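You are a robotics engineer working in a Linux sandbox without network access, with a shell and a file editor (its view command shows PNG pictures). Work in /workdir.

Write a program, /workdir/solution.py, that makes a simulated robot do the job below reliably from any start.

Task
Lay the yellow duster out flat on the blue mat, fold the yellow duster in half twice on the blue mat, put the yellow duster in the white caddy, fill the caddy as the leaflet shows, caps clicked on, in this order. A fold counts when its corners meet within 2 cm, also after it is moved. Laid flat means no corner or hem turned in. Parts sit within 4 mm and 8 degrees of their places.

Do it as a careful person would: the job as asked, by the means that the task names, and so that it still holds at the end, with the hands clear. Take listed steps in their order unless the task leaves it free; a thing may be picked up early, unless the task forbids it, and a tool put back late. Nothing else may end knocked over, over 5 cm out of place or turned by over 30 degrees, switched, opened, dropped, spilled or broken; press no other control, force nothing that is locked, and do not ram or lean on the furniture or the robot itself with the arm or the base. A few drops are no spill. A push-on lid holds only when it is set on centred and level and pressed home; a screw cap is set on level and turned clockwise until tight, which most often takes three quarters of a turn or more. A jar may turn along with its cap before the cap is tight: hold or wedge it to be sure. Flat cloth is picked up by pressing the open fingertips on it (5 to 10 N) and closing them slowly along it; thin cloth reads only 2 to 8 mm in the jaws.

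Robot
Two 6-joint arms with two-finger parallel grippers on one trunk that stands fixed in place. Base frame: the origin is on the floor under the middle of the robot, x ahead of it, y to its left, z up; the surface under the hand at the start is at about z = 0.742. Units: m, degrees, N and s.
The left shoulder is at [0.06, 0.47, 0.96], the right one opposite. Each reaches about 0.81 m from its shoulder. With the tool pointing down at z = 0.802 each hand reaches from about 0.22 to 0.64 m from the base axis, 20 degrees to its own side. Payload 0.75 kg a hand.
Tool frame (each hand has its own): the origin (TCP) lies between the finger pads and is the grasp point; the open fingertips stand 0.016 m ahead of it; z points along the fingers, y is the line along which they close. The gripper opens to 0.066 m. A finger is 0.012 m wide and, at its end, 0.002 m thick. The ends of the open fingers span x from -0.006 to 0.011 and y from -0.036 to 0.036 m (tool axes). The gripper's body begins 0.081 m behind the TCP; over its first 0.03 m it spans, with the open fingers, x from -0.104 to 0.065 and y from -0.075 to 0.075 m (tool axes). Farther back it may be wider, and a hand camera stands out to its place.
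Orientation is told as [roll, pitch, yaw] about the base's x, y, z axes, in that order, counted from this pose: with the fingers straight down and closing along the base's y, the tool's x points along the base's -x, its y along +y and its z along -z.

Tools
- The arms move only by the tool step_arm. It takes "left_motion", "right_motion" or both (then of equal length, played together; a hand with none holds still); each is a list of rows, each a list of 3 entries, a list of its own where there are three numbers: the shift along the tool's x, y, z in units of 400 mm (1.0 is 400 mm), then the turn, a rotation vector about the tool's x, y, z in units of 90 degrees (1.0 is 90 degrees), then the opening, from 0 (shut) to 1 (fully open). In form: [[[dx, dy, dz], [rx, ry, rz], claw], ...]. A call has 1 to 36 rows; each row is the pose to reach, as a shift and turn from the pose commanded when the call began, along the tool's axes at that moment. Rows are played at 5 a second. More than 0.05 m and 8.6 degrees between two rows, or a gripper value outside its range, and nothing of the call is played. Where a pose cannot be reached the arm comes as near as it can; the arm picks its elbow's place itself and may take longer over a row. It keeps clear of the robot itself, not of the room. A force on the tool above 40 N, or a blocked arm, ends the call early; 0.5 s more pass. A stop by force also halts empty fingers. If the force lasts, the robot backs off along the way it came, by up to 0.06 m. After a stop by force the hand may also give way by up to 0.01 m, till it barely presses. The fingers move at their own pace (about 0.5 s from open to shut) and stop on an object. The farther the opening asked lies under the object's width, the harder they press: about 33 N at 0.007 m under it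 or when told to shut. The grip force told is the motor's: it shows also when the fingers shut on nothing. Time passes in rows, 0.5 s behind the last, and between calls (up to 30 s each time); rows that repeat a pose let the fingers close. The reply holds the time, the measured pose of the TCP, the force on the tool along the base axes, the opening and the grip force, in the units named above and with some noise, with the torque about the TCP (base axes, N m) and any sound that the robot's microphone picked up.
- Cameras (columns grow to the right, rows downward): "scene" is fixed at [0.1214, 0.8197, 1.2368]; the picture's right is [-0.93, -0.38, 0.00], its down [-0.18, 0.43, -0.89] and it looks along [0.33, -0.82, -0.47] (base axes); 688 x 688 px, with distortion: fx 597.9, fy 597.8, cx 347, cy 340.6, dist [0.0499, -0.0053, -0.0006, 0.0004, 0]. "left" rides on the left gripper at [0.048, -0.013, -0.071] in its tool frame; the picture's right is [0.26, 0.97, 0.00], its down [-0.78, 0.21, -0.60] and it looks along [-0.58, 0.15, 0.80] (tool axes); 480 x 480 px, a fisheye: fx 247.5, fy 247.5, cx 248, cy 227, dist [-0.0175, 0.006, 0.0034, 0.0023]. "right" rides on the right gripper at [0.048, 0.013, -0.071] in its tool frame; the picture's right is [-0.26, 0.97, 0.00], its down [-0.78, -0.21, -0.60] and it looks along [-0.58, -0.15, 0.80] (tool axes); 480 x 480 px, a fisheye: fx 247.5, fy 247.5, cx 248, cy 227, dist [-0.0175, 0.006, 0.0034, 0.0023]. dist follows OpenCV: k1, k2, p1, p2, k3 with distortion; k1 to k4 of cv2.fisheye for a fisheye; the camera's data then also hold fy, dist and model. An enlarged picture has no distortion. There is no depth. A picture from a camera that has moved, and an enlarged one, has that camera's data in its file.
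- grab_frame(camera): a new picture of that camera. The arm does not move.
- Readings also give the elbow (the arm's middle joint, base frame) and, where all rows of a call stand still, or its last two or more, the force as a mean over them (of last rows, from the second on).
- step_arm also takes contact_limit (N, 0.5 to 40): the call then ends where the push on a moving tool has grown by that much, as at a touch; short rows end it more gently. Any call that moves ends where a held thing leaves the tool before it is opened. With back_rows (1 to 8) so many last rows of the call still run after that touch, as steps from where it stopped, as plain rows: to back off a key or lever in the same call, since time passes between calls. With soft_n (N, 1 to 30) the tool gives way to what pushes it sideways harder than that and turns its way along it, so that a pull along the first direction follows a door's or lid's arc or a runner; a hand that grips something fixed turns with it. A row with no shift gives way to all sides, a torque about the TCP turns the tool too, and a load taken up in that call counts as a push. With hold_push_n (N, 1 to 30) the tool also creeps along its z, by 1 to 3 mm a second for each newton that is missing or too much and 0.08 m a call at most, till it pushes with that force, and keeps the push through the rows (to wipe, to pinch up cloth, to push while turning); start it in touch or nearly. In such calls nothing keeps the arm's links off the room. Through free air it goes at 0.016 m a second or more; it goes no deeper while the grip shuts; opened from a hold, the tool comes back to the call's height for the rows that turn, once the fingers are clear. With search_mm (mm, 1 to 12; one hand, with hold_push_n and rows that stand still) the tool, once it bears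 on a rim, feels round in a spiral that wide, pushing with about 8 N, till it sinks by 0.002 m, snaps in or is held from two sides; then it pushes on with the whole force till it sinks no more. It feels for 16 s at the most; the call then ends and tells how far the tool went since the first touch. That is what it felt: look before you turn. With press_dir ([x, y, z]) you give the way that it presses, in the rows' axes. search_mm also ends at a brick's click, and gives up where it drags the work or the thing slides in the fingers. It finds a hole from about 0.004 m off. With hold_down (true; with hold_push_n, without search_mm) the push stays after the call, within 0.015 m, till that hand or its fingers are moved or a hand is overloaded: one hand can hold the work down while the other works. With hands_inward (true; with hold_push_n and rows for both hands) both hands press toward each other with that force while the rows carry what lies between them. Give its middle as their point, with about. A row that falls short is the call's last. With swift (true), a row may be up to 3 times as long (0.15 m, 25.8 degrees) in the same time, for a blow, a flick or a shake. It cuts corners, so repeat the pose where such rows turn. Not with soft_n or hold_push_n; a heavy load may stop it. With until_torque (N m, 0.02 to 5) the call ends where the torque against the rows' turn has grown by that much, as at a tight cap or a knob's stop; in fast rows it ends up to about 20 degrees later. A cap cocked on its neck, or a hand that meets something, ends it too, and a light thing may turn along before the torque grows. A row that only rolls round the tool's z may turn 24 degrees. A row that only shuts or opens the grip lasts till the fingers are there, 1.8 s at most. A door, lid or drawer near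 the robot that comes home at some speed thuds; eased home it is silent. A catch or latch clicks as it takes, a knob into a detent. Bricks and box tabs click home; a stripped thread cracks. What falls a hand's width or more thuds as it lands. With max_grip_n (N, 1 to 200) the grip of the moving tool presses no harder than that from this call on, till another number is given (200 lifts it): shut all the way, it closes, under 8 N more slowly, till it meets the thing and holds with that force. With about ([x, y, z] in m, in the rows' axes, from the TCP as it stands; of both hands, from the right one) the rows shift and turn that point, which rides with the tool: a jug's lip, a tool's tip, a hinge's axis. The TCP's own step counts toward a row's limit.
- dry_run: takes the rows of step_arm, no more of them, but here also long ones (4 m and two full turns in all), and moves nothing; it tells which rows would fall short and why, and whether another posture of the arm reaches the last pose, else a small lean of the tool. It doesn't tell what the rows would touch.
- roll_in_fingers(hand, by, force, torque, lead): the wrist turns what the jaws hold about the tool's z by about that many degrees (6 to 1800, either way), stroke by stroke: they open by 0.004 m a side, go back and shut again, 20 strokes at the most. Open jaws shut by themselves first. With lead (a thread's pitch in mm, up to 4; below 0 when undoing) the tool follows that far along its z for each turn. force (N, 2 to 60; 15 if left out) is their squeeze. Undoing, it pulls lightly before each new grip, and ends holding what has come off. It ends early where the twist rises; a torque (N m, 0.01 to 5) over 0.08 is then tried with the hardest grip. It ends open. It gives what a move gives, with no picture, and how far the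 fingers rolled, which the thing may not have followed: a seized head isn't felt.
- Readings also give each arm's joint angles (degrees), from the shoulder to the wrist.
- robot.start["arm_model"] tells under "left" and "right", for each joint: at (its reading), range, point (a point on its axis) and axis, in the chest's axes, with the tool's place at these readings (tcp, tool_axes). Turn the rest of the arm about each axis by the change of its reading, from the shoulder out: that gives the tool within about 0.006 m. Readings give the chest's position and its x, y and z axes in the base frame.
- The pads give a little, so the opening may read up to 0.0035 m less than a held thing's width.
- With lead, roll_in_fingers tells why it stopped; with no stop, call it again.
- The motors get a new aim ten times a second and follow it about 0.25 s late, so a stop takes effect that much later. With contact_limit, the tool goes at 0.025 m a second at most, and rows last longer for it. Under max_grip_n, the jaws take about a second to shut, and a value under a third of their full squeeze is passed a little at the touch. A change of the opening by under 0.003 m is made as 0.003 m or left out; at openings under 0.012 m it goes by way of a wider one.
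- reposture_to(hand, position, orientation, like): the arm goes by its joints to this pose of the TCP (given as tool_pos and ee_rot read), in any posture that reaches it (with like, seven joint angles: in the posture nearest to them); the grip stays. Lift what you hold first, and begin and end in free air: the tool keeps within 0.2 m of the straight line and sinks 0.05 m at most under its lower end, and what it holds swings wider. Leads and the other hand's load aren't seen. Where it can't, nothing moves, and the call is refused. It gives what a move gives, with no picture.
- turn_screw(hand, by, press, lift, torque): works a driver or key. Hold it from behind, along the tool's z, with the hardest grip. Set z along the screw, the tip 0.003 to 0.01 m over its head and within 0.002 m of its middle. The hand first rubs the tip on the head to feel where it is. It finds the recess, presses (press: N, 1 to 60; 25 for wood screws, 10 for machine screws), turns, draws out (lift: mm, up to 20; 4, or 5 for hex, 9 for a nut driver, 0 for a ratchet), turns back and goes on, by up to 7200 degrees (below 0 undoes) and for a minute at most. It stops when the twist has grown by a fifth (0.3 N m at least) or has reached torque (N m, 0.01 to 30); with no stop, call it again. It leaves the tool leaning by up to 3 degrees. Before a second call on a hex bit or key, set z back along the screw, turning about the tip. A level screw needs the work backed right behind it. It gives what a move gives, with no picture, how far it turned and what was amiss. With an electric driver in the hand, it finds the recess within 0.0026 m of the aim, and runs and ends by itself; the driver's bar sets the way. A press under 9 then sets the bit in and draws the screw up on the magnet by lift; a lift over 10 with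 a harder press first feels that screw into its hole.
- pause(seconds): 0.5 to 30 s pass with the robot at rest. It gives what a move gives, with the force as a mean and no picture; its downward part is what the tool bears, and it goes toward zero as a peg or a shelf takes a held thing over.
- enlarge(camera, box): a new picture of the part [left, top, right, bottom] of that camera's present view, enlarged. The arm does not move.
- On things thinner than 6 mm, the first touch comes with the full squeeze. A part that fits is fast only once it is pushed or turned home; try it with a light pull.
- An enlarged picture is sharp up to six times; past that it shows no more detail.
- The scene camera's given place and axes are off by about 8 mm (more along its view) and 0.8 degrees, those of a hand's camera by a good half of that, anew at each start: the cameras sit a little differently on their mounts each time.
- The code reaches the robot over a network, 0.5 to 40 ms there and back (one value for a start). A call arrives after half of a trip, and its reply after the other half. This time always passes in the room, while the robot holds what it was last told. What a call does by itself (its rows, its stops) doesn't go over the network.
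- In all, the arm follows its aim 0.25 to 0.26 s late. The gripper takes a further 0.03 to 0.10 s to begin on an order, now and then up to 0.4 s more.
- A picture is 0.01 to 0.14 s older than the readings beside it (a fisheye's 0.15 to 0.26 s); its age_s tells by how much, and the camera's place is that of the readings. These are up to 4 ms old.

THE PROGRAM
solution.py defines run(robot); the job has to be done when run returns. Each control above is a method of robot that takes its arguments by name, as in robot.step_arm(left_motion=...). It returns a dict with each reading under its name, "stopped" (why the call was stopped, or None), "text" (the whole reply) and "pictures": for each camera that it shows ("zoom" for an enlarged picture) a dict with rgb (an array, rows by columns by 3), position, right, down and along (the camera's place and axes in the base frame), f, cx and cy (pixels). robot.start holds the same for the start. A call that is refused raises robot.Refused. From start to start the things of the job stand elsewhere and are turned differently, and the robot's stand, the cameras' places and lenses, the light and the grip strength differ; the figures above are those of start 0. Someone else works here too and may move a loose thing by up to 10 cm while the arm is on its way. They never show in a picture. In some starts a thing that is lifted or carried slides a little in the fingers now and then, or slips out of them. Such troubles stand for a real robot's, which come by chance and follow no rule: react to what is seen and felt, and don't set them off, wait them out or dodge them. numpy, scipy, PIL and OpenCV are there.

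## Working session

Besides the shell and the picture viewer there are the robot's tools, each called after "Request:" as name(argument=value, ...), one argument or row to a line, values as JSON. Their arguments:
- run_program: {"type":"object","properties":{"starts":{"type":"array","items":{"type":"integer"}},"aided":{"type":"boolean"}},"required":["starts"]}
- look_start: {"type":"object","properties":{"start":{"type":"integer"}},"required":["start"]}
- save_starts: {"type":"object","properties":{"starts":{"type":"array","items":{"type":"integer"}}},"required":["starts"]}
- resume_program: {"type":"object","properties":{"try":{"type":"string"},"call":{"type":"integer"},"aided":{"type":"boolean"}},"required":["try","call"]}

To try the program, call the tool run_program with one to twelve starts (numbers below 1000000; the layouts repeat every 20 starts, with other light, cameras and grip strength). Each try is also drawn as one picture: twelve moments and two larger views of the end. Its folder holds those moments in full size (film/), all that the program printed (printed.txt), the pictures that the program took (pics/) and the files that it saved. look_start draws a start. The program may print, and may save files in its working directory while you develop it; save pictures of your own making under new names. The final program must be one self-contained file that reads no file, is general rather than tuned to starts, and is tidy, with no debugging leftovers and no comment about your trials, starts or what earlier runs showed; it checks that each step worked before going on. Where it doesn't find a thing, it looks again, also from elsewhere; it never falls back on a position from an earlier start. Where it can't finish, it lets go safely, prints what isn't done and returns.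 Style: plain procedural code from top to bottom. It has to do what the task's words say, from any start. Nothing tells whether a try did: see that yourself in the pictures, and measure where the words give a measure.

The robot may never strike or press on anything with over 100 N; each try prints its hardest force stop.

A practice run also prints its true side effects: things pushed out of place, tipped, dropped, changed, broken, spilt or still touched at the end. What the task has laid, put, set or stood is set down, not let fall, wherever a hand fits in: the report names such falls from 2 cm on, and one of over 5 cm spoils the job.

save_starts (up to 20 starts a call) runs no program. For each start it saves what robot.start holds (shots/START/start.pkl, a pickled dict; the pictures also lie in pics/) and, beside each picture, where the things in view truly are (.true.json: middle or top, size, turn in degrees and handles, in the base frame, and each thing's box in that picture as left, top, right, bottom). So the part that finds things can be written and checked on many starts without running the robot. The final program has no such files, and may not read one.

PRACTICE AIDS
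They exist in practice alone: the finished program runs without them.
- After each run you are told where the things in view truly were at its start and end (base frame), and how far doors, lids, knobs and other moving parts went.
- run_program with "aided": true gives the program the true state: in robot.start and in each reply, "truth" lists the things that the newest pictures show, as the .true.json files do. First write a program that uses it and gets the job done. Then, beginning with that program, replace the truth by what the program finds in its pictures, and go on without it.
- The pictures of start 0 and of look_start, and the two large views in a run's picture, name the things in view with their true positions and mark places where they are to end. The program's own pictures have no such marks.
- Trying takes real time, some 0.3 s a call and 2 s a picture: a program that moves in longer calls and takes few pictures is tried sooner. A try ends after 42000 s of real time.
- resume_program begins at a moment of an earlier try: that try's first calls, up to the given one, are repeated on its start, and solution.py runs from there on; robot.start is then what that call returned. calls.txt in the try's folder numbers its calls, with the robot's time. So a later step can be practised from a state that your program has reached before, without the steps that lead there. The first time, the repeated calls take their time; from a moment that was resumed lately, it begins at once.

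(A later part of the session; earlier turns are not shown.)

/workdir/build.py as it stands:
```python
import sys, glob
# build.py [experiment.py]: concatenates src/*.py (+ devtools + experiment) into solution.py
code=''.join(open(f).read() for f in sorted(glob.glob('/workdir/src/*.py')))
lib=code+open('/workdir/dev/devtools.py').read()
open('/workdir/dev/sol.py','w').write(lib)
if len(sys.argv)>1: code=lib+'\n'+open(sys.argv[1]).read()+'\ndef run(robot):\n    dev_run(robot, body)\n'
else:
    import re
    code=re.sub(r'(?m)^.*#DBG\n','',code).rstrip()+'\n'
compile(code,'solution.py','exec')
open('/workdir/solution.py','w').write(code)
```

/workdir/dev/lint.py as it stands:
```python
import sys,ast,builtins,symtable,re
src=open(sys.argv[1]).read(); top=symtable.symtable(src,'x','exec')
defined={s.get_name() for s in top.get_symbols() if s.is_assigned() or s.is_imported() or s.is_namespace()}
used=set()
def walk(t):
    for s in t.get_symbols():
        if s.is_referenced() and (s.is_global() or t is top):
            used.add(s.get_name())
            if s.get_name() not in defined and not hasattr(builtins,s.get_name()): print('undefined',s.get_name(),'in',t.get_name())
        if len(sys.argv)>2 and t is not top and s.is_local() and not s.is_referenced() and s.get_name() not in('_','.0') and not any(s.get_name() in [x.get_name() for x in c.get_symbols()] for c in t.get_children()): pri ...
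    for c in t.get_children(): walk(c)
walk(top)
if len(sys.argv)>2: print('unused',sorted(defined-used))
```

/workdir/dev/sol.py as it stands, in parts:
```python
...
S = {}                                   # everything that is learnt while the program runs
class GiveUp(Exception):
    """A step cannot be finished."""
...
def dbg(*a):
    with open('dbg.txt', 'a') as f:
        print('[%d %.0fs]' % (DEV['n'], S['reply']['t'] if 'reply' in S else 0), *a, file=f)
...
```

```bash
cd /workdir; cat dev/e17.py; cat > dev/e20.py <<'E'
job = run
def round_variant(r): return dict(peek=1)
_stow_duster = stow_duster
_lay_flat = lay_flat
def lay_flat(cloth, toward):
    if S["reply"]["t"] > 620: raise GiveUp("time")
    return _lay_flat(cloth, toward)
def stow_duster(cloth):
    try: _stow_duster(cloth)
    except GiveUp as e: dbg('GAVEUP', e)
def body(robot):
    global PATIENCE
    PATIENCE = 720
    job(robot)
E
cat src/l_partdo.py
```

```text
job = run
def round_variant(r): return dict(n_in=[0.0005, 0.0035][(start_no() // 20 + r) % 2])
def body(robot):
    global PATIENCE
    PATIENCE = 760
    job(robot)


# ---------------------------------------------------------------- handling the parts

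# The usual and the greatest height of the grip on each part, and its force.
HOLD = {"bottle": (0.056, 0.066, 24), "tube": (0.054, 0.066, 24), "brush": (0.042, 0.048, 24), "blower": (0.050, 0.056, 15),
        "bottle cap": (0.019, 0.019, 15), "tube cap": (0.0115, 0.0115, 15)}
CAP_ON = {"bottle cap": ("bottle", 0.075), "tube cap": ("tube", 0.072)}      # what a cap goes on, and how high its rim then sits
WELL_DEPTH = RIM_Z - FLOOR_Z


def clearance(balls, without=()):
    """The least distance from some balls to the parts, the caddy and what is fixed."""
    local = (balls[:, :2] - S["caddy"][:2]) @ turn_z(S["caddy"][2])[:2, :2]
    beside = np.maximum(np.abs(local - [0.035, 0]) - [0.141, 0.106], 0)
    gaps = [gap(balls, fixed_balls())] + [(off_part(name, place, balls[:, :3]) - balls[:, 3]).min()
                                          for name, place in S["parts"].items() if name not in without]
    return min(gaps + [(norm(np.c_[beside, np.maximum(balls[:, 2] - RIM_Z, 0)]) - balls[:, 3]).min()])


def above_table(goal):
    body = hand_balls(*goal)
    return (body[:, 2] - body[:, 3])[body[:, 3] > 0.022].min() > TABLE_Z + 0.003


def loose_opening(name, play=0.018):
    return min(JAW, 2 * PARTS[name][0] + play)


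def grip_pose(name, place, grip):
    """The open hand round a part. A grip is a heading, a lean from the part's axis, and how far toward the fingertips the axis runs."""
    heading, tilt, ahead = grip
    R = rotvec(unit(np.cross(UP, place[1])) * np.arccos(np.clip(place[1][2], -1, 1))) @ facing(heading, tilt)
    return place[0] + HOLD[name][int(ahead > 0.01)] * place[1] - R @ [0.002, 0, ahead], R, loose_opening(name)


def backed(goal, by, up=0.0):
    return goal[0] - by * goal[1][:, 2] + up * UP, goal[1], goal[2]


def hover_over(name, goal):
    """Drawn back from a grip so far that the fingertips are above the part."""
    return backed(goal, 0.03, max(0.015, PARTS[name][1] - HOLD[name][0] + 0.024 - 0.03 * -goal[1][2, 2]))


def grip_cost(hand, name, place, grip, play=0.018):
    """How awkward a grip on a part in some place is, or None if it cannot be had."""
    goal = grip_pose(name, place, grip)[:2] + (loose_opening(name, play),)
    way = [goal, backed(goal, 0.012, 0.015), hover_over(name, goal), raised(goal, 0.04)]
    if not all(reachable(hand, *point[:2], -0.004) for point in way):
        return None
    clear = min(clearance(fine_balls(*point), [name, CAP_ON.get(name, [None])[0] if place[0][2] > RIM_Z else None]) for point in way)
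    if clear < 0.003 or not above_table(goal):
        return None
    strain = (not reachable(hand, *goal[:2], 0.015)) + 4 * (not reachable(hand, *goal[:2], 0.002))
    return 2 * max(0, 1 - clear / 0.016) ** 2 + 0.5 * strain + (wrap(grip[0] - bearing(hand, place[0])) / 80) ** 2


def best_heading(hand, name, place, tilt, ahead, play=0.018, swings=(0, -15, 15, -30, 30, -45, 45, -60, 60, -80, 80)):
    """The cheapest grip with a given lean, as (cost, grip), or None."""
    best = None
    for swing in swings:
        if best is not None and best[0] <= (swing / 80) ** 2:
            break
        grip = (bearing(hand, place[0]) + swing, tilt, ahead)
        cost = grip_cost(hand, name, place, grip, play)
        if cost is not None and (best is None or cost < best[0]):
            best = cost, grip
    return best


def plan_move(hand, name, targets, play=0.018):
    """How a hand can take a part to one of some places: (cost, grip to take it, place, grip there), or None."""
    best = None
    kinds = [(((tilt - 25) / 30) ** 2 + 100 * (ahead - 0.002), tilt, ahead)
             for tilt in np.arange(5, 66, 5) for ahead in ((0.009,) if name in CAP_ON else (0.002, 0.011))]
    for cost, tilt, ahead in sorted(kinds):
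        taking = None if best is not None and best[0] < cost else best_heading(hand, name, S["parts"][name], tilt, ahead)
        for target in targets if taking else []:
            putting = best_heading(hand, name, target, tilt, ahead, play, *([(0, -25, 25)] if len(targets) > 1 else []))
            if putting:
                if best is None or cost + taking[0] + putting[0] < best[0]:
                    best = cost + taking[0] + putting[0], taking[1], target, putting[1]
                break
    return best


def part_box(name, place, margin=0.012):
    """Points round a part, with a margin."""
    ends = [place[0], place[0] + PARTS[name][1] * place[1]]
    return np.array([end + (PARTS[name][0] + margin) * step for end in ends for step in np.vstack([np.eye(3), -np.eye(3)])])


def refit(name, views, place, spread, axes=np.eye(3), least=0.75):
    """Fit a part in two rounds. Returns its place, or None if it is not about there."""
    for gate, scale in ((0.012, 1.0), (0.004, 0.5)):
        place, share = fit_part(name, views, place, scale * np.array(spread), gate, axes)
    dbg('refit', name, len(views), round(share, 2), off_truth(name, place))  #DBG
    return place if share > least else None


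def check_part(hand, name):
    """Measure a standing part anew from close by. Tells whether it is still about there."""
    place = refit(name, [look(hand, part_box(name, S["parts"][name], 0.02))], S["parts"][name], (0.006, 0.006, 0.0003, 0, 0, 0))
    if place is None:
        forget(name)
    else:
        S["parts"][name] = place
    return place is not None


def forget(name):
    S["last seen"][name] = S["parts"].pop(name)[0][:2]


def holds_part(hand, name):
    thinnest = 0.012 if name == "brush" else 1.5 * PARTS[name][0]
    return thinnest < width(hand) < 2 * PARTS[name][0] + 0.004


def take_part(hand, name, grip):
    """Look at a part from close by, and grip it. Returns its place in the tool's frame, or None."""
    travel({hand: hover_over(name, grip_pose(name, S["parts"][name], grip)), OTHER[hand]: rest_pose(OTHER[hand])}, hold=1)
    if not check_part(hand, name):
        return None
    place = S["parts"][name]
    goal = grip_pose(name, place, grip)
    stopped = move({hand: [hover_over(name, goal), backed(goal, 0.012, 0.015), raised(goal, 0.003 if name in CAP_ON else 0)]}, step=0.02)
    if not stopped:
        settle([hand], 0.001, 2, 0 if name in CAP_ON else 0.002)
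        if name in CAP_ON:
            move({hand: goal})
        set_jaws({hand: 0.0}, hold=1, max_grip_n=HOLD[name][2])
    dbg('gripped', name, np.round(grip, 3), width(hand), S['reply'][hand + '_grip_force'], (miss(hand) * 1000).round(1))  #DBG
    if stopped or not holds_part(hand, name):
        release(hand, name)
        forget(name)
        return None
    forget(name)
    p, R = pose(hand)
    return R.T @ (place[0] - p) * [1, 0, 1], unit(R.T @ place[1] * [1, 0, 1])


def release(hand, name, play=0.018):
    """Open the fingers slowly, and draw them back from a part."""
    S["aim"][hand] = (*S["aim"][hand][:2], width(hand))
    set_jaws({hand: max(width(hand) + 0.004, loose_opening(name, play))}, rows=2)
    move({hand: [backed(S["aim"][hand], 0.012, 0.015), hover_over(name, S["aim"][hand])]}, step=0.02, hold=1)


def held_place(held, tool):
    return tool[0] + tool[1] @ held[0], tool[1] @ held[1]


def pose_for(held, place, R):
    """The pose, with axes near R, in which a held part has some place."""
    axis = R @ held[1]
    R = rotvec(unit(np.cross(axis, place[1])) * np.arccos(np.clip(axis @ place[1], -1, 1))) @ R
    return place[0] - R @ held[0], R, 0.0


def low_way(hand, name, held, goal):
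    """Waypoints that take a held part to a pose, as low as clears everything, so that it comes to no harm if it slips."""
    start, ways = S["aim"][hand], []
    turns = [end[0][:2] + radius * direction(a) for end in (start, goal) for radius in (0.07, 0.13) for a in range(0, 360, 45)]
    for height in (0.014, 0.045, 0.07, 0.1, 0.135):
        first, last = [raised(end, max(0.0, TABLE_Z + height - held_place(held, end)[0][2])) for end in (start, goal)]
        for xy in [(first[0][:2] + last[0][:2]) / 2] + turns:
            legs = norm(xy - first[0][:2]), norm(xy - last[0][:2])
            turn = blend(first, last, legs[0] / (sum(legs) + 1e-6))
            turn = at_height(xy, turn[0][2] + TABLE_Z + height - held_place(held, turn)[0][2]), *turn[1:]
            climb = max(0.0, last[0][2] - turn[0][2])
            ways.append((height + 0.2 * sum(legs) + 2 * climb * legs[1], [first, turn, raised(turn, climb), last]))

    def room(tool):
        skin = rings_of(name, held_place(held, tool), 8).reshape(-1, 3)
        return clearance(np.vstack([np.c_[skin, np.zeros(len(skin))], fine_balls(*tool[:2], width(hand))]))

    least = min(room(start), room(goal)) - 0.001
    for _, way in sorted(ways, key=lambda way: way[0]):
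        passed = [blend(a, b, t) for a, b in zip(way, way[1:]) for t in np.linspace(1, 0, int(norm(a[0] - b[0]) / 0.015) + 2)]
        if all(reachable(hand, *tool[:2], -0.004) and room(tool) > min(0.012, least + 0.15 * min(norm(tool[0] - start[0]), norm(tool[0] - goal[0])))
               for tool in passed):
            dbg('carry', [(held_place(held, w)[0] - [0, 0, TABLE_Z]).round(3).tolist() for w in way])  #DBG
            return way + [goal]
    dbg('carry high')  #DBG
    return [first] + glide(hand, first, last) + [goal]


def carry_part(hand, name, held, goal):
    """Take a held part to a pose. Tells whether it is still held; if not, notes where it was lost."""
    for attempt in range(3):
        if not holds_part(hand, name):
            break
        stopped = move({hand: low_way(hand, name, held, goal)}, step=0.025, hold=1)
        S["last seen"][name] = held_place(held, pose(hand))[0][:2]
        if not stopped:
            return holds_part(hand, name)
    return False


def measure_held(hand, name, held, views, doubt=1.0):
    """How a part sits in the fingers now, or None if it is not there. It may have swivelled between them."""
    p, R = views[0]["tool"]
    spread = doubt * np.array([0.005, 0.001 * len(views), 0.005, 1, 2 if name in CAP_ON else 6, 1])
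    for swivel in (0, 15, -15, 30, -30, 45, -45, 60, -60) if holds_part(hand, name) else ():
        place = refit(name, views, held_place(held, (p, R @ rotvec([0, np.radians(swivel), 0]))), spread, R, 0.9 if swivel else 0.75)
        if place is not None:
            dbg('held', name, swivel, ((R.T @ (place[0] - p) - held[0]) * 1000).round(1).tolist(), np.degrees(R.T @ place[1] - held[1]).round(1).tolist(), width(hand))  #DBG
            return R.T @ (place[0] - p), R.T @ place[1]
    return None


def free_spots(name, near):
    """Places on the mat that are away from the other parts, the nearest to a point first."""
    others = [place[0][:2] for other, place in S["parts"].items() if other != name] + [np.zeros(2)]
    spots = [S["mat"][:2] + [x, y] for x in np.arange(-0.17, 0.16, 0.035) for y in np.arange(-0.17, 0.18, 0.035)]
    return [(at_height(xy, MAT_Z), UP) for xy in sorted(spots, key=lambda xy: norm(xy - near[:2])) if norm(others - xy).min() > 0.09]


def spots_beside_mat(name, views, avoid):
    """Bare places on the table to the left of the mat that are away from the other parts and from a point."""
    others = [place[0][:2] for other, place in S["parts"].items() if other != name]
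    spots = [S["mat"][:2] + [x, MAT_HALF[1] + y] for y in np.arange(0.07, 0.2, 0.02) for x in np.arange(-0.05, 0.26, 0.02)]
    room = [min(norm(np.array(others + [np.zeros(2)]) - xy).min(), norm(avoid - xy) - 0.07, 0.1) for xy in spots]
    bare = [max(sample(colour_mask(view, "plain").astype(np.float32), project(view, box_round(xy, 0.03, TABLE_Z))[None]).mean() for view in views) for xy in spots]
    return [(at_height(spots[i], TABLE_Z), UP) for i in np.argsort(np.negative(room), kind="stable") if room[i] > 0.055 and bare[i] > 0.9]


def clear_mat(views, avoid):
    """Stand aside what is on the mat."""
    for name in SHAPES:
        for attempt in range(3):
            if name in S["parts"] and not on_mat(S["parts"][name][0][:2], 0.01):
                break
            if name in S["parts"] or search_parts([name]):
                plan = plan_move("left", name, spots_beside_mat(name, views, avoid)[:25])
                dbg('clear', name, plan and (round(plan[0], 2), np.round(plan[1], 3), plan[2][0].round(3)))  #DBG
                if plan and on_mat(S["parts"][name][0][:2], 0.01):
                    set_down("left", name, plan)


def lower(hand, goal, step=0.004):
    """Go down to a pose, and once more by what friction has held the hand back."""
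    stopped = move({hand: goal}, step=step)
    if not stopped and miss(hand)[2] < -0.003:
        settle([hand], tries=1)


def fits(hand, name, goal):
    """Tells whether a hand that holds a part can take a pose."""
    balls = fine_balls(*goal[:2], loose_opening(name, 0.004))
    return reachable(hand, *goal[:2], -0.004) and above_table(goal) and clearance(balls, CAP_ON.get(name, ())) > 0.002


def stand(hand, name, held, choices):
    """Stand a held part in the first that will do of some places, each with tool axes, or of the free ones. Tells whether it stands."""
    for attempt in range(3):
        here, R = held_place(held, pose(hand))[0], pose_for(held, (UP, UP), pose(hand)[1])[1]
        spare = [(place, turn_z(bearing(hand, place[0]) + swing - yaw_of(R)) @ R) for place in free_spots(name, here) for swing in (0, 40, -40)]
        target, R = next(((place, R) for place, R in choices + spare if fits(hand, name, pose_for(held, place, R))), spare[0])
        if not carry_part(hand, name, held, raised(pose_for(held, target, R), 0.012)):
            continue
        held = measure_held(hand, name, held, [look(hand, part_box(name, held_place(held, pose(hand)), 0.025))]) or held
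        goal = pose_for(held, target, R)
        if attempt == 2 or fits(hand, name, goal):
            move({hand: raised(goal, 0.012)}, step=0.01)
            lower(hand, raised(goal, -0.002))
            dbg('stood', (miss(hand) * 1000).round(1))  #DBG
            S["parts"][name] = target
            break
    release(hand, name)
    return name in S["parts"] and check_part(hand, name)


def set_down(hand, name, plan):
    """Take a part and stand it somewhere else. Tells whether it stands there."""
    _, taking, target, putting = plan
    held = take_part(hand, name, taking)
    return held is not None and stand(hand, name, held, [(target, grip_pose(name, target, putting)[1])])


def place_in_caddy(name):
    if name in CAP_ON:
        foot, axis = S["parts"][CAP_ON[name][0]]
        return foot + CAP_ON[name][1] * axis, axis
    return well_floor(name), UP


def side_pose(target):
    """A pose from which the left hand sees a point beside the right one, across that one's own view."""
    heading = bearing("left", target)
    for distance in np.arange(0.17, 0.6, 0.02):
        R = facing(heading, 45)
        p = target - distance * at_height(direction(heading), -0.4)
        if reachable("left", p, R, 0.01) and arms_gap((p, R, JAW), S["aim"]["right"]) > 0.05 and clearance(hand_balls(p, R, JAW)) > 0.02:
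            return p, R, JAW
    return rest_pose("left")


def well_in_view(name, view):
    """The place of a well's floor as a picture shows it, or None. The right hand's pictures keep track of the caddy."""
    caddy, score = fit_caddy([view], S["caddy"], WELLS, [(0.002, 6, 0, 0), (0.001, 2, 2, 1), (0.0005, 2, 1, 1)])
    foot = at_height(caddy[:2] + turn_z(caddy[2])[:2, :2] @ [WELL_ROW, WELLS[name][0]], caddy[3] - WELL_DEPTH)
    dbg('well', name, view['camera'], round(score, 1), ((foot - well_floor(name)) * 1000).round(1).tolist())  #DBG
    if score > 2.5 and view["camera"] == "right":
        shift_caddy(caddy)
    return (foot, UP) if score > 2.5 else None


def sight(name, held, doubt):
    """Look at the part in the right hand, and at what it goes into or onto, with both hands' cameras.

    Returns how it is held and the place it has to go to; each is None if it is not seen."""
    place = held_place(held, pose("right"))
    below, height = CAP_ON.get(name, (None, 0))
    box = np.vstack([part_box(name, place), part_box(below, S["parts"][below]) if below else box_round(well_floor(name), 0.045, RIM_Z)])
    views = [look(hand, box) for hand in ("right", "left")]
    if below:
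        S["parts"][name] = place
        found = [refit(below, [view], S["parts"][below], (0.004, 0.004, 0.0015, 0.7, 0.7, 0)) for view in views]
        S["parts"][below] = (at_height(found[0][0] + height * found[0][1], FLOOR_Z), UP) if found[0] else S["parts"][below]
        del S["parts"][name]
    else:
        found = [well_in_view(name, view) for view in views]
    targets = [there and (there[0] + height * there[1], UP) for there in found]
    if all(targets):
        S["side shift"] = targets[0][0] - targets[1][0]
    views[1]["p"] = views[1]["p"] + S["side shift"]
    return measure_held("right", name, held, views, doubt), targets[0]


def way_in(name, held, R):
    """Steps into a part's place, each a shift from there and an axis.

    A part dips one edge of its foot past the rim, moves up to the wall on that side, and straightens as it goes down."""
    mouth = PARTS[CAP_ON[name][0]][1] - CAP_ON[name][1] if name in CAP_ON else WELL_DEPTH
    if name == "bottle cap":
        return [((mouth + 0.006) * UP, UP), (-0.001 * UP, UP)]
    for lean, side in ((18, -1), (18, 1), (13, -1), (13, 1), (8, -1), (8, 1), (0, 1)):
        slant = side * np.tan(np.radians(lean)) * at_height(direction(yaw_of(R)), 0)
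        way = [(aside * (-slant if name in CAP_ON else slant) + (mouth + height) * UP, unit(UP + share * slant))
               for aside, height, share in ((-0.007, PARTS[name][0] * norm(slant) + 0.005, 1), (-0.007, -0.001, 1), (0.006, -0.002, 1),
                                            (0.005, -0.006, 0.5), (0.002, -0.011, 0))]
        if all(fits("right", name, step_pose(held, place_in_caddy(name), step, R)) for step in way):
            break
    dbg('way in', lean, side)  #DBG
    return way


def step_pose(held, target, step, R):
    return pose_for(held, (target[0] + step[0], step[1]), R)


def line_up(name, held, R):
    """Bring the held part to the start of its way in. Returns how it is held, its place or None, and the way."""
    for attempt in range(3):
        now, target = sight(name, held, 0.5 if attempt else 1.0)
        held = now or held
        way = way_in(name, held, R)
        if now is None or target is None or not fits("right", name, pose_for(held, target, R)):
            return held, None, way
        off = held_place(held, pose("right"))[0] - target[0] - way[0][0]
        dbg('line', (off * 1000).round(1).tolist(), 'truly', true_off(name))  #DBG
        if norm(off[:2]) < 0.0018 and abs(off[2]) < 0.004:
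            break
        goal = step_pose(held, target, way[0], R)
        if abs(off[2]) > 0.004 or attempt == 0:
            move({"right": [raised(goal, max(0, off[2])), goal]}, step=0.005, turn=4)
        S["aim"]["right"] = goal
        settle(["right"], 0.0008, 3, 0.002)
    return held, target, way


def enter(name, held, target, way, R):
    """Follow the way in, and go down to the floor of the well. Tells whether nothing held the hand up."""
    for steps in filter(len, (way[1:3], way[3:])):
        stopped = move({"right": [step_pose(held, target, step, R) for step in steps]}, step=0.003, turn=3)
        dbg('entered', (miss('right') * 1000).round(1), S['reply']['right_force'], true_off(name))  #DBG
    if stopped or miss("right")[2] < -0.0058:
        return False
    if name in WELLS:
        target = well_in_view(name, look("right", box_round(well_floor(name), 0.08, RIM_Z))) or target
        lower("right", raised(pose_for(held, target, R), -0.001), 0.006)
        dbg('bottomed', (miss('right') * 1000).round(1), true_off(name))  #DBG
    return miss("right")[2] > -0.009 and holds_part("right", name)


def seen_in_place(name):
    views = [look(hand, part_box(name, S["parts"][name], 0.02)) for hand in HANDS]
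    views[0]["p"] = views[0]["p"] + S["side shift"]
    return refit(name, views, S["parts"][name], (0.002, 0.002, 0.0005, 0.5, 0.5, 0), least=0.65) is not None


def bring(name, plan):
    """Take a part to its place in the caddy; if that fails, stand it back on the mat. Tells whether it is seen in its place."""
    _, taking, target, putting = plan
    held, R = take_part("right", name, taking), grip_pose(name, target, putting)[1]
    if held is None:
        return False
    for attempt in range(3):
        start = step_pose(held, place_in_caddy(name), way_in(name, held, R)[0], R)
        if not fits("right", name, start) or not carry_part("right", name, held, raised(start, 0.011)):
            break
        travel({"left": side_pose(held_place(held, start)[0])}, hold=1)
        held, target, way = line_up(name, held, R)
        if target is None:
            break
        if enter(name, held, target, way, R):
            S["parts"][name] = place_in_caddy(name)
            release("right", name, 0.012)
            if not seen_in_place(name):
                forget(name)
            return name in S["parts"]
        move({"right": raised(step_pose(held, target, (way[0][0], UP), R), 0.011)}, step=0.01)
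    dbg('BACK')  #DBG
    travel({"left": rest_pose("left")})
    stand("right", name, held, [])
    find_caddy()
    return False


def press_cap(name, clicks):
    """Push a cap home with the shut fingertips. Tells whether a click has been heard since there were so many."""
    for attempt in range(2):
        if S["clicks"] > clicks:
            break
        top = S["parts"][name][0] + (PARTS[name][1] + 0.002) * UP
        heading = bearing("right", top)
        R = facing(heading, least_tilt("right", [top, top + 0.04 * UP], heading, 60, 0.008, 7.5) or 45)
        goal = top - R @ [0.0065, 0, 0.016], R, 0.0
        move({"right": [raised(goal, 0.04), raised(goal, 0.006)]}, step=0.015)
        settle(["right"], 0.001, 3, 0.002)
        for force in (10, 18, 26, 33, 40, 46, 51, 55):
            stopped = move({"right": pressed("right", goal, force)}, step=0.004)
            dbg('pushed', force, ((goal[0] - pose('right')[0]) * 1000).round(1), S['reply']['right_force'], S['clicks'] - clicks)  #DBG
            if stopped or S["clicks"] > clicks or norm(S["reply"]["right_force"]) > 36 or (goal[0] - pose("right")[0])[2] > 0.01:
                break
        move({"right": goal}, step=0.01)
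        move({"right": backed((*goal[:2], JAW), 0.03, 0.02)}, step=0.02, hold=1)
        dbg('capped', S['clicks'] - clicks, true_off(name), true_off(CAP_ON[name][0]))  #DBG
    return S["clicks"] > clicks


def hand_over(name):
    """Let the left hand stand a part where the right one reaches it, or first whatever is in its way."""
    shoulder, there = S["shoulder"]["right"][:2], S["parts"][name][0]
    reach = np.clip(norm(caddy_point([WELL_ROW, 0.08]) - shoulder), 0.56, 0.66)
    near = [other for other, place in S["parts"].items() if other not in S["stowed"] and norm(place[0] - there) < 0.15]
    for other in sorted(near, key=lambda other: norm(S["parts"][other][0] - there)):
        spots = [place for place in free_spots(other, S["parts"][other][0]) if abs(norm(place[0][:2] - shoulder) - reach) < 0.05]
        plan = plan_move("left", other, spots) if other == name or ground_at(S["parts"][other][0]) < MAT_Z else None
        dbg('plan left', other, plan and (round(plan[0], 2), np.round(plan[1], 3), plan[2][0].round(3)))  #DBG
        if plan:
            set_down("left", other, plan)
            return
    forget(name)


def stow(name):
    """Put one part in its place in the caddy. Tells whether it is there."""
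    for attempt in range(8):
        missing = [other for other in SHAPES if other not in S["parts"] and (other == name or attempt == 1)]
        if missing and not search_parts(missing) and name not in S["parts"]:
            return False
        plan, clicks = plan_move("right", name, [place_in_caddy(name)], 0.012), S["clicks"]
        dbg('plan right', name, plan and (round(plan[0], 2), np.round(plan[1], 3), np.round(plan[3], 3)))  #DBG
        if plan is None:
            hand_over(name)
        elif bring(name, plan) and (name in WELLS or press_cap(name, clicks)):
            return True
    return False


def fill_caddy():
    """Stand the parts in their wells and put the caps on, in the leaflet's order."""
    for name in SHAPES:
        if not stow(name):
            raise GiveUp("the %s is not in its place" % name)
        S["stowed"].add(name)
        checkpoint(name.replace(' ', ''))  #DBG
```

```bash
cd /workdir; cat src/k_partsee.py
```

```text
# ---------------------------------------------------------------- seeing the parts

GRAIN = 0.00025


def part_table(name):
    """Signed distance to a part's surface, by height along its axis (from -0.04) and distance from the axis."""
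    if name not in S["tables"]:
        heights, radii = np.array(SHAPES[name]).T / 1000
        z, r = np.meshgrid(np.arange(-0.04, 0.16, GRAIN), np.arange(0, 0.06, GRAIN), indexing="ij")
        inside = r < np.interp(z, heights, radii, left=-1, right=-1)
        S["tables"][name] = GRAIN * np.where(inside, 0.5 - ndimage.distance_transform_edt(inside), ndimage.distance_transform_edt(~inside) - 0.5)
    return S["tables"][name]


def off_part(name, place, points):
    """Signed distance from points to a part whose place is its foot and its axis."""
    along = (points - place[0]) @ place[1]
    across = norm(points - place[0] - along[..., None] * place[1])
    beyond = np.hypot(np.maximum(0, np.abs(along - 0.06) - 0.1), np.maximum(0, across - 0.06))
    return ndimage.map_coordinates(part_table(name), [(along + 0.04) / GRAIN, across / GRAIN], order=1, mode="nearest") + beyond


def middle_of(name, place):
    return place[0] + place[1] * PARTS[name][1] / 2


def off_outline(name, place, eye, directions):
    """By how much rays pass a part; below zero where they go through it."""
    depth, reach = directions @ (middle_of(name, place) - eye), PARTS[name][1] / 2 + 0.01
    for count in (25, 9):
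        depths = depth[:, None] + np.linspace(-reach, reach, count)
        offs = off_part(name, place, eye + directions[:, None] * depths[..., None])
        depth, reach = depths[np.arange(len(depth)), offs.argmin(1)], 2 * reach / (count - 1)
    return offs.min(1)


def on_label(name, place, eye, directions):
    """Tells which rays pass a part at the height of its label, whose edges are no outline."""
    bands, lean = COLOURS[name][1:], directions @ place[1]
    height = ((eye - place[0]) @ place[1] - lean * (directions @ (eye - place[0]))) / (1.0001 - lean ** 2)
    return (len(bands) > 1) & (bands[0][1] - 6 < 1000 * height) & (1000 * height < bands[-1][0] + 6)


def colour_mask(view, colour):
    if colour not in view:
        h, s, v = hsv(view)
        view[colour] = {"teal": (h > 162) & (h < 194) & (s > 0.38) & (v > 22), "orange": (h > 20) & (h < 39.5) & (s > 0.62) & (v > 35),
                        "red": ((h < 17) | (h > 340)) & (s > 0.36) & (v > 18), "dark": (v < 62) & (s < 0.36),
                        "plain": ((s < 0.3) & (v > 66)) | ((h > 200) & (h < 245) & (s > 0.25) & (v > 40))}[colour]
    return view[colour]


def outline_rays(view, mask):
    """Rays to the points where a mask borders on the table, the mat or the caddy."""
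    contours = [c[:, 0] for c in cv2.findContours(tidy(mask).astype(np.uint8), cv2.RETR_LIST, cv2.CHAIN_APPROX_NONE)[0] if len(c) > 12]
    if not contours:
        return np.zeros((0, 3))
    points = np.vstack(contours)
    gy, gx = np.gradient(cv2.GaussianBlur(mask.astype(np.float32), (0, 0), 2))
    outward = -unit(np.c_[gx[points[:, 1], points[:, 0]], gy[points[:, 1], points[:, 0]]])
    steps = np.arange(-3, 4.1, 0.5)
    lines = points[:, None] + outward[:, None] * steps[:, None]
    profile = sample(view["rgb"].astype(np.float32), lines)
    change = profile[:, -2:].mean(1) - profile[:, :2].mean(1)
    share = np.clip(((profile - profile[:, :2].mean(1, keepdims=True)) * change[:, None]).sum(2) / (norm(change)[:, None] ** 2 + 1e-6), 0, 1)
    keep = sample(colour_mask(view, "plain").astype(np.float32), lines[:, -2:]).min(1) > 0.6
    return rays(view, (points + outward * (steps[-1] + 0.25 - share.sum(1) * 0.5)[:, None])[keep])


def rings_of(name, place, count=24):
    """Points round a part at each step of its shape."""
    a = unit(np.cross(place[1], [0.3, 0.9, 0.1] if abs(place[1][2]) > 0.5 else UP))
    around = np.outer(np.cos(np.arange(count) * 2 * np.pi / count), a) + np.outer(np.sin(np.arange(count) * 2 * np.pi / count), np.cross(place[1], a))
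    return np.array([place[0] + z / 1000 * place[1] + r / 1000 * around for z, r in SHAPES[name]])


def in_well(name, place):
    """Tells whether a part's foot is down in its well."""
    return name in WELLS and "caddy" in S and norm((place[0] - well_floor(name))[:2]) < 0.012 and place[0][2] < RIM_Z - 0.002


def drawn(view, name, place):
    """A picture of a part: 2 where it shows its colour, 1 elsewhere on it, 0 beside it."""
    sunk = 1000 * (RIM_Z - place[0][2]) if in_well(name, place) else 0
    image = np.zeros(view["rgb"].shape[:2], np.uint8)
    rings = np.round(np.clip(project(view, rings_of(name, place)), -2000, 2000)).astype(np.int32)
    heights = np.array(SHAPES[name])[:, 0]
    for i in np.argsort(-np.abs((heights[1:] + heights[:-1]) / 2000 - (view["p"] - place[0]) @ place[1])):
        coloured = any(max(low, sunk - 3) <= heights[i] and heights[i + 1] <= high for low, high in COLOURS[name][1:])
        cv2.fillConvexPoly(image, cv2.convexHull(rings[i:i + 2].reshape(-1, 2)), 1 + coloured)
    return image


def fit_part(name, views, place, spread, gate=0.008, axes=np.eye(3)):
    """Fit a part's place to its outline. Its middle shifts along and turns about the axes, within about so much each.

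    Returns the place, and the share of its coloured skin that is seen where it should be."""
    edges = []
    for view in views:
        mask = colour_mask(view, COLOURS[name][0])
        if name == "blower":
            mask = mask | (colour_mask(view, "dark") & ~grow(finger_mask(view), 4 + int(view["f"] / 60)))
        found = thin_out(outline_rays(view, mask), 1500)
        if in_well(name, place):
            at_rim = view["p"] + found * ((RIM_Z - view["p"][2]) / found[:, 2:])
            found = found[norm(at_rim[:, :2] - well_floor(name)[:2]) > WELLS[name][1] + 0.003]
        if len(found):
            offs = np.abs(off_outline(name, place, view["p"], found))
            rivals = [np.abs(off_outline(other, there, view["p"], found)) for other, there in S["parts"].items()
                      if other != name and COLOURS[other][0] == COLOURS[name][0]]
            edges.append((view["p"], thin_out(found[offs < np.min(rivals + [np.full(len(offs), gate)], axis=0)], 160)))
    edges = [(eye, found, np.where(on_label(name, place, eye, found), -0.0007, -1)) for eye, found in edges if len(found) > 5]
    spread = np.array(spread, float)

    def placed(x):
        axis = rotvec(axes @ np.radians(x[3:] * spread[3:])) @ place[1]
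        return middle_of(name, place) + axes @ (x[:3] * spread[:3]) - axis * PARTS[name][1] / 2, axis

    def errors(x, scale):
        e = np.concatenate([np.maximum(off_outline(name, placed(x), eye, found), least) for eye, found, least in edges])
        return np.r_[np.sign(e) * np.sqrt(np.log1p((e / scale) ** 2)), 2 * x]

    x = np.zeros(6)
    for scale in (gate / 2, 0.0012, 0.0005) if edges else ():
        x = least_squares(errors, x, args=(scale,), max_nfev=8, ftol=1e-3).x
    return placed(x), skin_share(name, views, placed(x))


def skin_share(name, views, place):
    """Of the part's coloured skin that is not hidden, the share that shows its colour."""
    right = wrong = 0.0
    for view in views:
        skin = ~grow(drawn(view, name, place) < 2, 2)
        for other, there in S["parts"].items():
            if other != name and norm(middle_of(other, there) - view["p"]) < norm(middle_of(name, place) - view["p"]):
                skin &= drawn(view, other, there) == 0
        right += (skin & colour_mask(view, COLOURS[name][0])).sum() / (skin.sum() + 20)
        wrong += (skin & colour_mask(view, "plain")).sum() / (skin.sum() + 20)
    return (right + 0.01) / (right + wrong + 0.02)


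def locate_parts(views, names):
    """Search the table for parts, and enter those that are found."""
    plan = PLAN[::2, ::2]
    levels = np.arange(0.006, 0.08, 0.008)
    pixels = [[project(view, np.dstack([plan, np.full(plan.shape[:2], TABLE_Z + z)])) for view in views] for z in levels]
    for name in sorted(names, key=lambda name: -PARTS[name][0] * PARTS[name][1]):
        colour, *bands = COLOURS[name]
        signs = []
        for view in views:
            taken = [drawn(view, other, place) for other, place in S["parts"].items() if other != name]
            free = ~grow(np.any(taken, axis=0), 1) if taken else True
            signs.append(((colour_mask(view, colour) - 0.7 * colour_mask(view, "plain")) * free).astype(np.float32))
        score = np.mean([sample(sign, at) for z, level in zip(levels, pixels) if any(a + 3 < 1000 * z < b - 2 for a, b in bands)
                         for sign, at in zip(signs, level)], axis=0)
        score = cv2.GaussianBlur(score, (0, 0), 1.5)
        xy = plan[np.unravel_index(score.argmax(), score.shape)]
        place, share = fit_part(name, views, (at_height(xy, ground_at(xy)), UP), (0.005, 0.005, 0, 0, 0, 0))
        dbg('located', name, round(float(score.max()), 2), round(share, 2), off_truth(name, place))  #DBG
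        if (score.max() > 0.2 and share > 0.8) or (score.max() > 0.33 and share > 0.55):
            S["parts"][name] = place
        else:
            S["parts"].pop(name, None)


def viewpoint(hand, target, distance, swing=0.0):
    """A pose from which the hand looks at a point from about so far, and from one side if it swings."""
    for tilt in np.arange(20, 56, 5):
        R = facing(bearing(hand, target) + swing * (60 - tilt) / 40, tilt)
        p = target - distance * R[:, 2]
        p = at_height(p, max(p[2], 0.9))
        if reachable(hand, p, R, 0.01):
            return p, R, JAW
    R = facing(bearing(hand, target), 10)
    return pulled_in(hand, at_height(target, max(target[2] + distance, 0.9)), R), R, JAW


def search_parts(names):
    """Look for parts where they were last, and then all over the table. Tells whether all were found."""
    for spot in [S["last seen"][name] for name in names if name in S["last seen"]][:1] + list(S["mat"][:2] + np.array([[0.11, 0.33], [0.03, 0.05], [-0.08, 0.36], [0.2, 0.36], [0.05, -0.28], [-0.1, -0.05]])):
        hand = "left" if spot[1] > min(S["mat"][1] - 0.08, 0) else "right"
        views, box = [], box_round(spot, 0.19, 0.83)
        for swing in (-55, 55):
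            travel({hand: viewpoint(hand, at_height(spot, TABLE_Z), 0.27, swing), OTHER[hand]: rest_pose(OTHER[hand])}, hold=1)
            views.append(look(hand, box))
        locate_parts(views + [look("scene", box)], [name for name in names if name not in S["parts"]])
        if all(name in S["parts"] for name in names):
            return True
    return False


# ---------------------------------------------------------------- seeing the caddy

WELLS = {"bottle": (0.0785, 0.0191), "tube": (0.030, 0.0163), "brush": (-0.015, 0.0123), "blower": (-0.071, 0.0243)}      # across, radius
WELL_ROW = 0.147                         # from the middle of the tray
TRAY_HALF = 0.102
RIM_Z, FLOOR_Z = 0.770, 0.745


def well_floor(name):
    return at_height(caddy_point([WELL_ROW, WELLS[name][0]]), FLOOR_Z)


def rim_points(wells):
    """Points along the rims of some wells, and the directions across them, in the caddy's plan."""
    ring = direction(np.arange(0, 360, 10)).T
    return np.vstack([[WELL_ROW, WELLS[name][0]] + WELLS[name][1] * ring for name in wells]), np.tile(ring, (len(wells), 1))


def brightness(view):
    """How bright the white things are; not a number on all else."""
    grey = cv2.GaussianBlur(view["rgb"].astype(np.float32), (0, 0), 0.7).min(2) * np.float32(np.mean(S["gain"].get(view["camera"], 1)))
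    return np.where(hsv(view)[1] < 0.35, grey, np.float32("nan"))


def fit_caddy(views, caddy, wells, steps):
    """Fit the caddy's place, turn and rim height to the bright rims of its wells. Returns these, and how much the rims stand out.

    Each step is a spacing, and how many times it is tried to each side in place, in turn and in height."""
    points, across = rim_points(wells)
    lines = np.array([points + o * across for o in (-0.002, 0, 0.002)])
    pivot = points.mean(0)
    images = [brightness(view) for view in views]
    best = np.r_[caddy[:2] + turn_z(caddy[2])[:2, :2] @ pivot, caddy[2:], RIM_Z][:4]
    for step, *counts in steps:
        shifts = np.stack(np.meshgrid(*[np.arange(-count, count + 1) for count in counts[:1] + counts]), -1).reshape(-1, 4)
        tries = best + step * shifts * [1, 1, 1000, 1]
        places = np.array([np.dstack([t[:2] + (lines - pivot) @ turn_z(t[2])[:2, :2].T, np.full(lines.shape[:2], t[3])]) for t in tries])
        scores = np.zeros(len(tries))
        for view, image in zip(views, images):
            seen = sample(image, project(view, places.reshape(3 * len(tries), -1, 3))).reshape(len(tries), 3, -1)
            scores += np.nan_to_num(np.clip(seen[:, 1] - np.fmax(seen[:, 0], seen[:, 2]), -8, 30)).mean(1) / len(views)
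        pick = (scores - 0.3 * ((tries[:, 3] - RIM_Z) / 0.002) ** 2).argmax()
        best = tries[pick]
    return np.r_[best[:2] - turn_z(best[2])[:2, :2] @ pivot, best[2:]], scores[pick]


def locate_caddy(views):
    """Search the table for the caddy. Returns its place and turn, or None."""
    ridges = 0
    for view in views:
        flat = sample(np.nan_to_num(brightness(view)), project(view, np.dstack([PLAN, np.full(PLAN.shape[:2], RIM_Z)])))
        ridges = ridges + np.minimum(cv2.morphologyEx(flat, cv2.MORPH_TOPHAT, disc(3)), 25)
    ridges = cv2.GaussianBlur(ridges, (0, 0), 1) - cv2.GaussianBlur(ridges, (0, 0), 5)
    walls = [(TRAY_HALF + 0.002) * side + np.outer(np.linspace(-0.1, 0.1, 30), side[::-1]) for side in direction(np.arange(0, 360, 90)).T]
    rims, found = np.vstack([rim_points(WELLS)[0]] + walls), []
    for turn in np.arange(-30, 31, 1.0):
        stencil = np.zeros((281, 281), np.float32)
        np.add.at(stencil, tuple(np.round(rims @ turn_z(turn)[:2, :2].T / CELL + 140).astype(int).T), 1)
        score = cv2.filter2D(ridges, -1, stencil, borderType=cv2.BORDER_CONSTANT)
        found.append((score.max(), *PLAN[np.unravel_index(score.argmax(), score.shape)], turn))
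    dbg('caddy', (max(found)[1:] - np.r_[S['mat'] + [-.047, -.335, 0]]).round(4), round(max(found)[0] / np.median([f[0] for f in found]), 2))  #DBG
    return np.array(max(found)[1:]) if max(found)[0] > 2.5 * np.median([guess[0] for guess in found]) else None


def shift_caddy(caddy):
    """Enter a new place of the caddy. What stands in it goes along."""
    for name in S["stowed"]:
        foot, axis = S["parts"][name]
        S["parts"][name] = at_height(caddy, 0) + turn_z(caddy[2] - S["caddy"][2]) @ (foot - at_height(S["caddy"], 0)), axis
    S["caddy"] = caddy[:3]


def find_caddy():
    """Look for the caddy to the right of the mat."""
    spot = S["caddy"][:2] if "caddy" in S else S["mat"][:2] - [0, MAT_HALF[1] + 0.12]
    for shift in ([0, 0], [0.1, 0], [0, -0.1], [-0.05, 0.15]):
        views = []
        for swing in (-25, 25):
            travel({"right": viewpoint("right", at_height(spot + shift, RIM_Z), 0.27, swing), "left": rest_pose("left")}, hold=1)
            views.append(look("right", box_round(spot + shift, 0.22, RIM_Z)))
        caddy = locate_caddy(views)
        if caddy is not None:
            return shift_caddy(caddy)
    raise GiveUp("the caddy was not found")
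```

```bash
cd /workdir; python3 build.py dev/e20.py; python3 dev/lint.py solution.py; rm -rf dev/src_064; cp -r src dev/src_064
```

```text
(no output)
```

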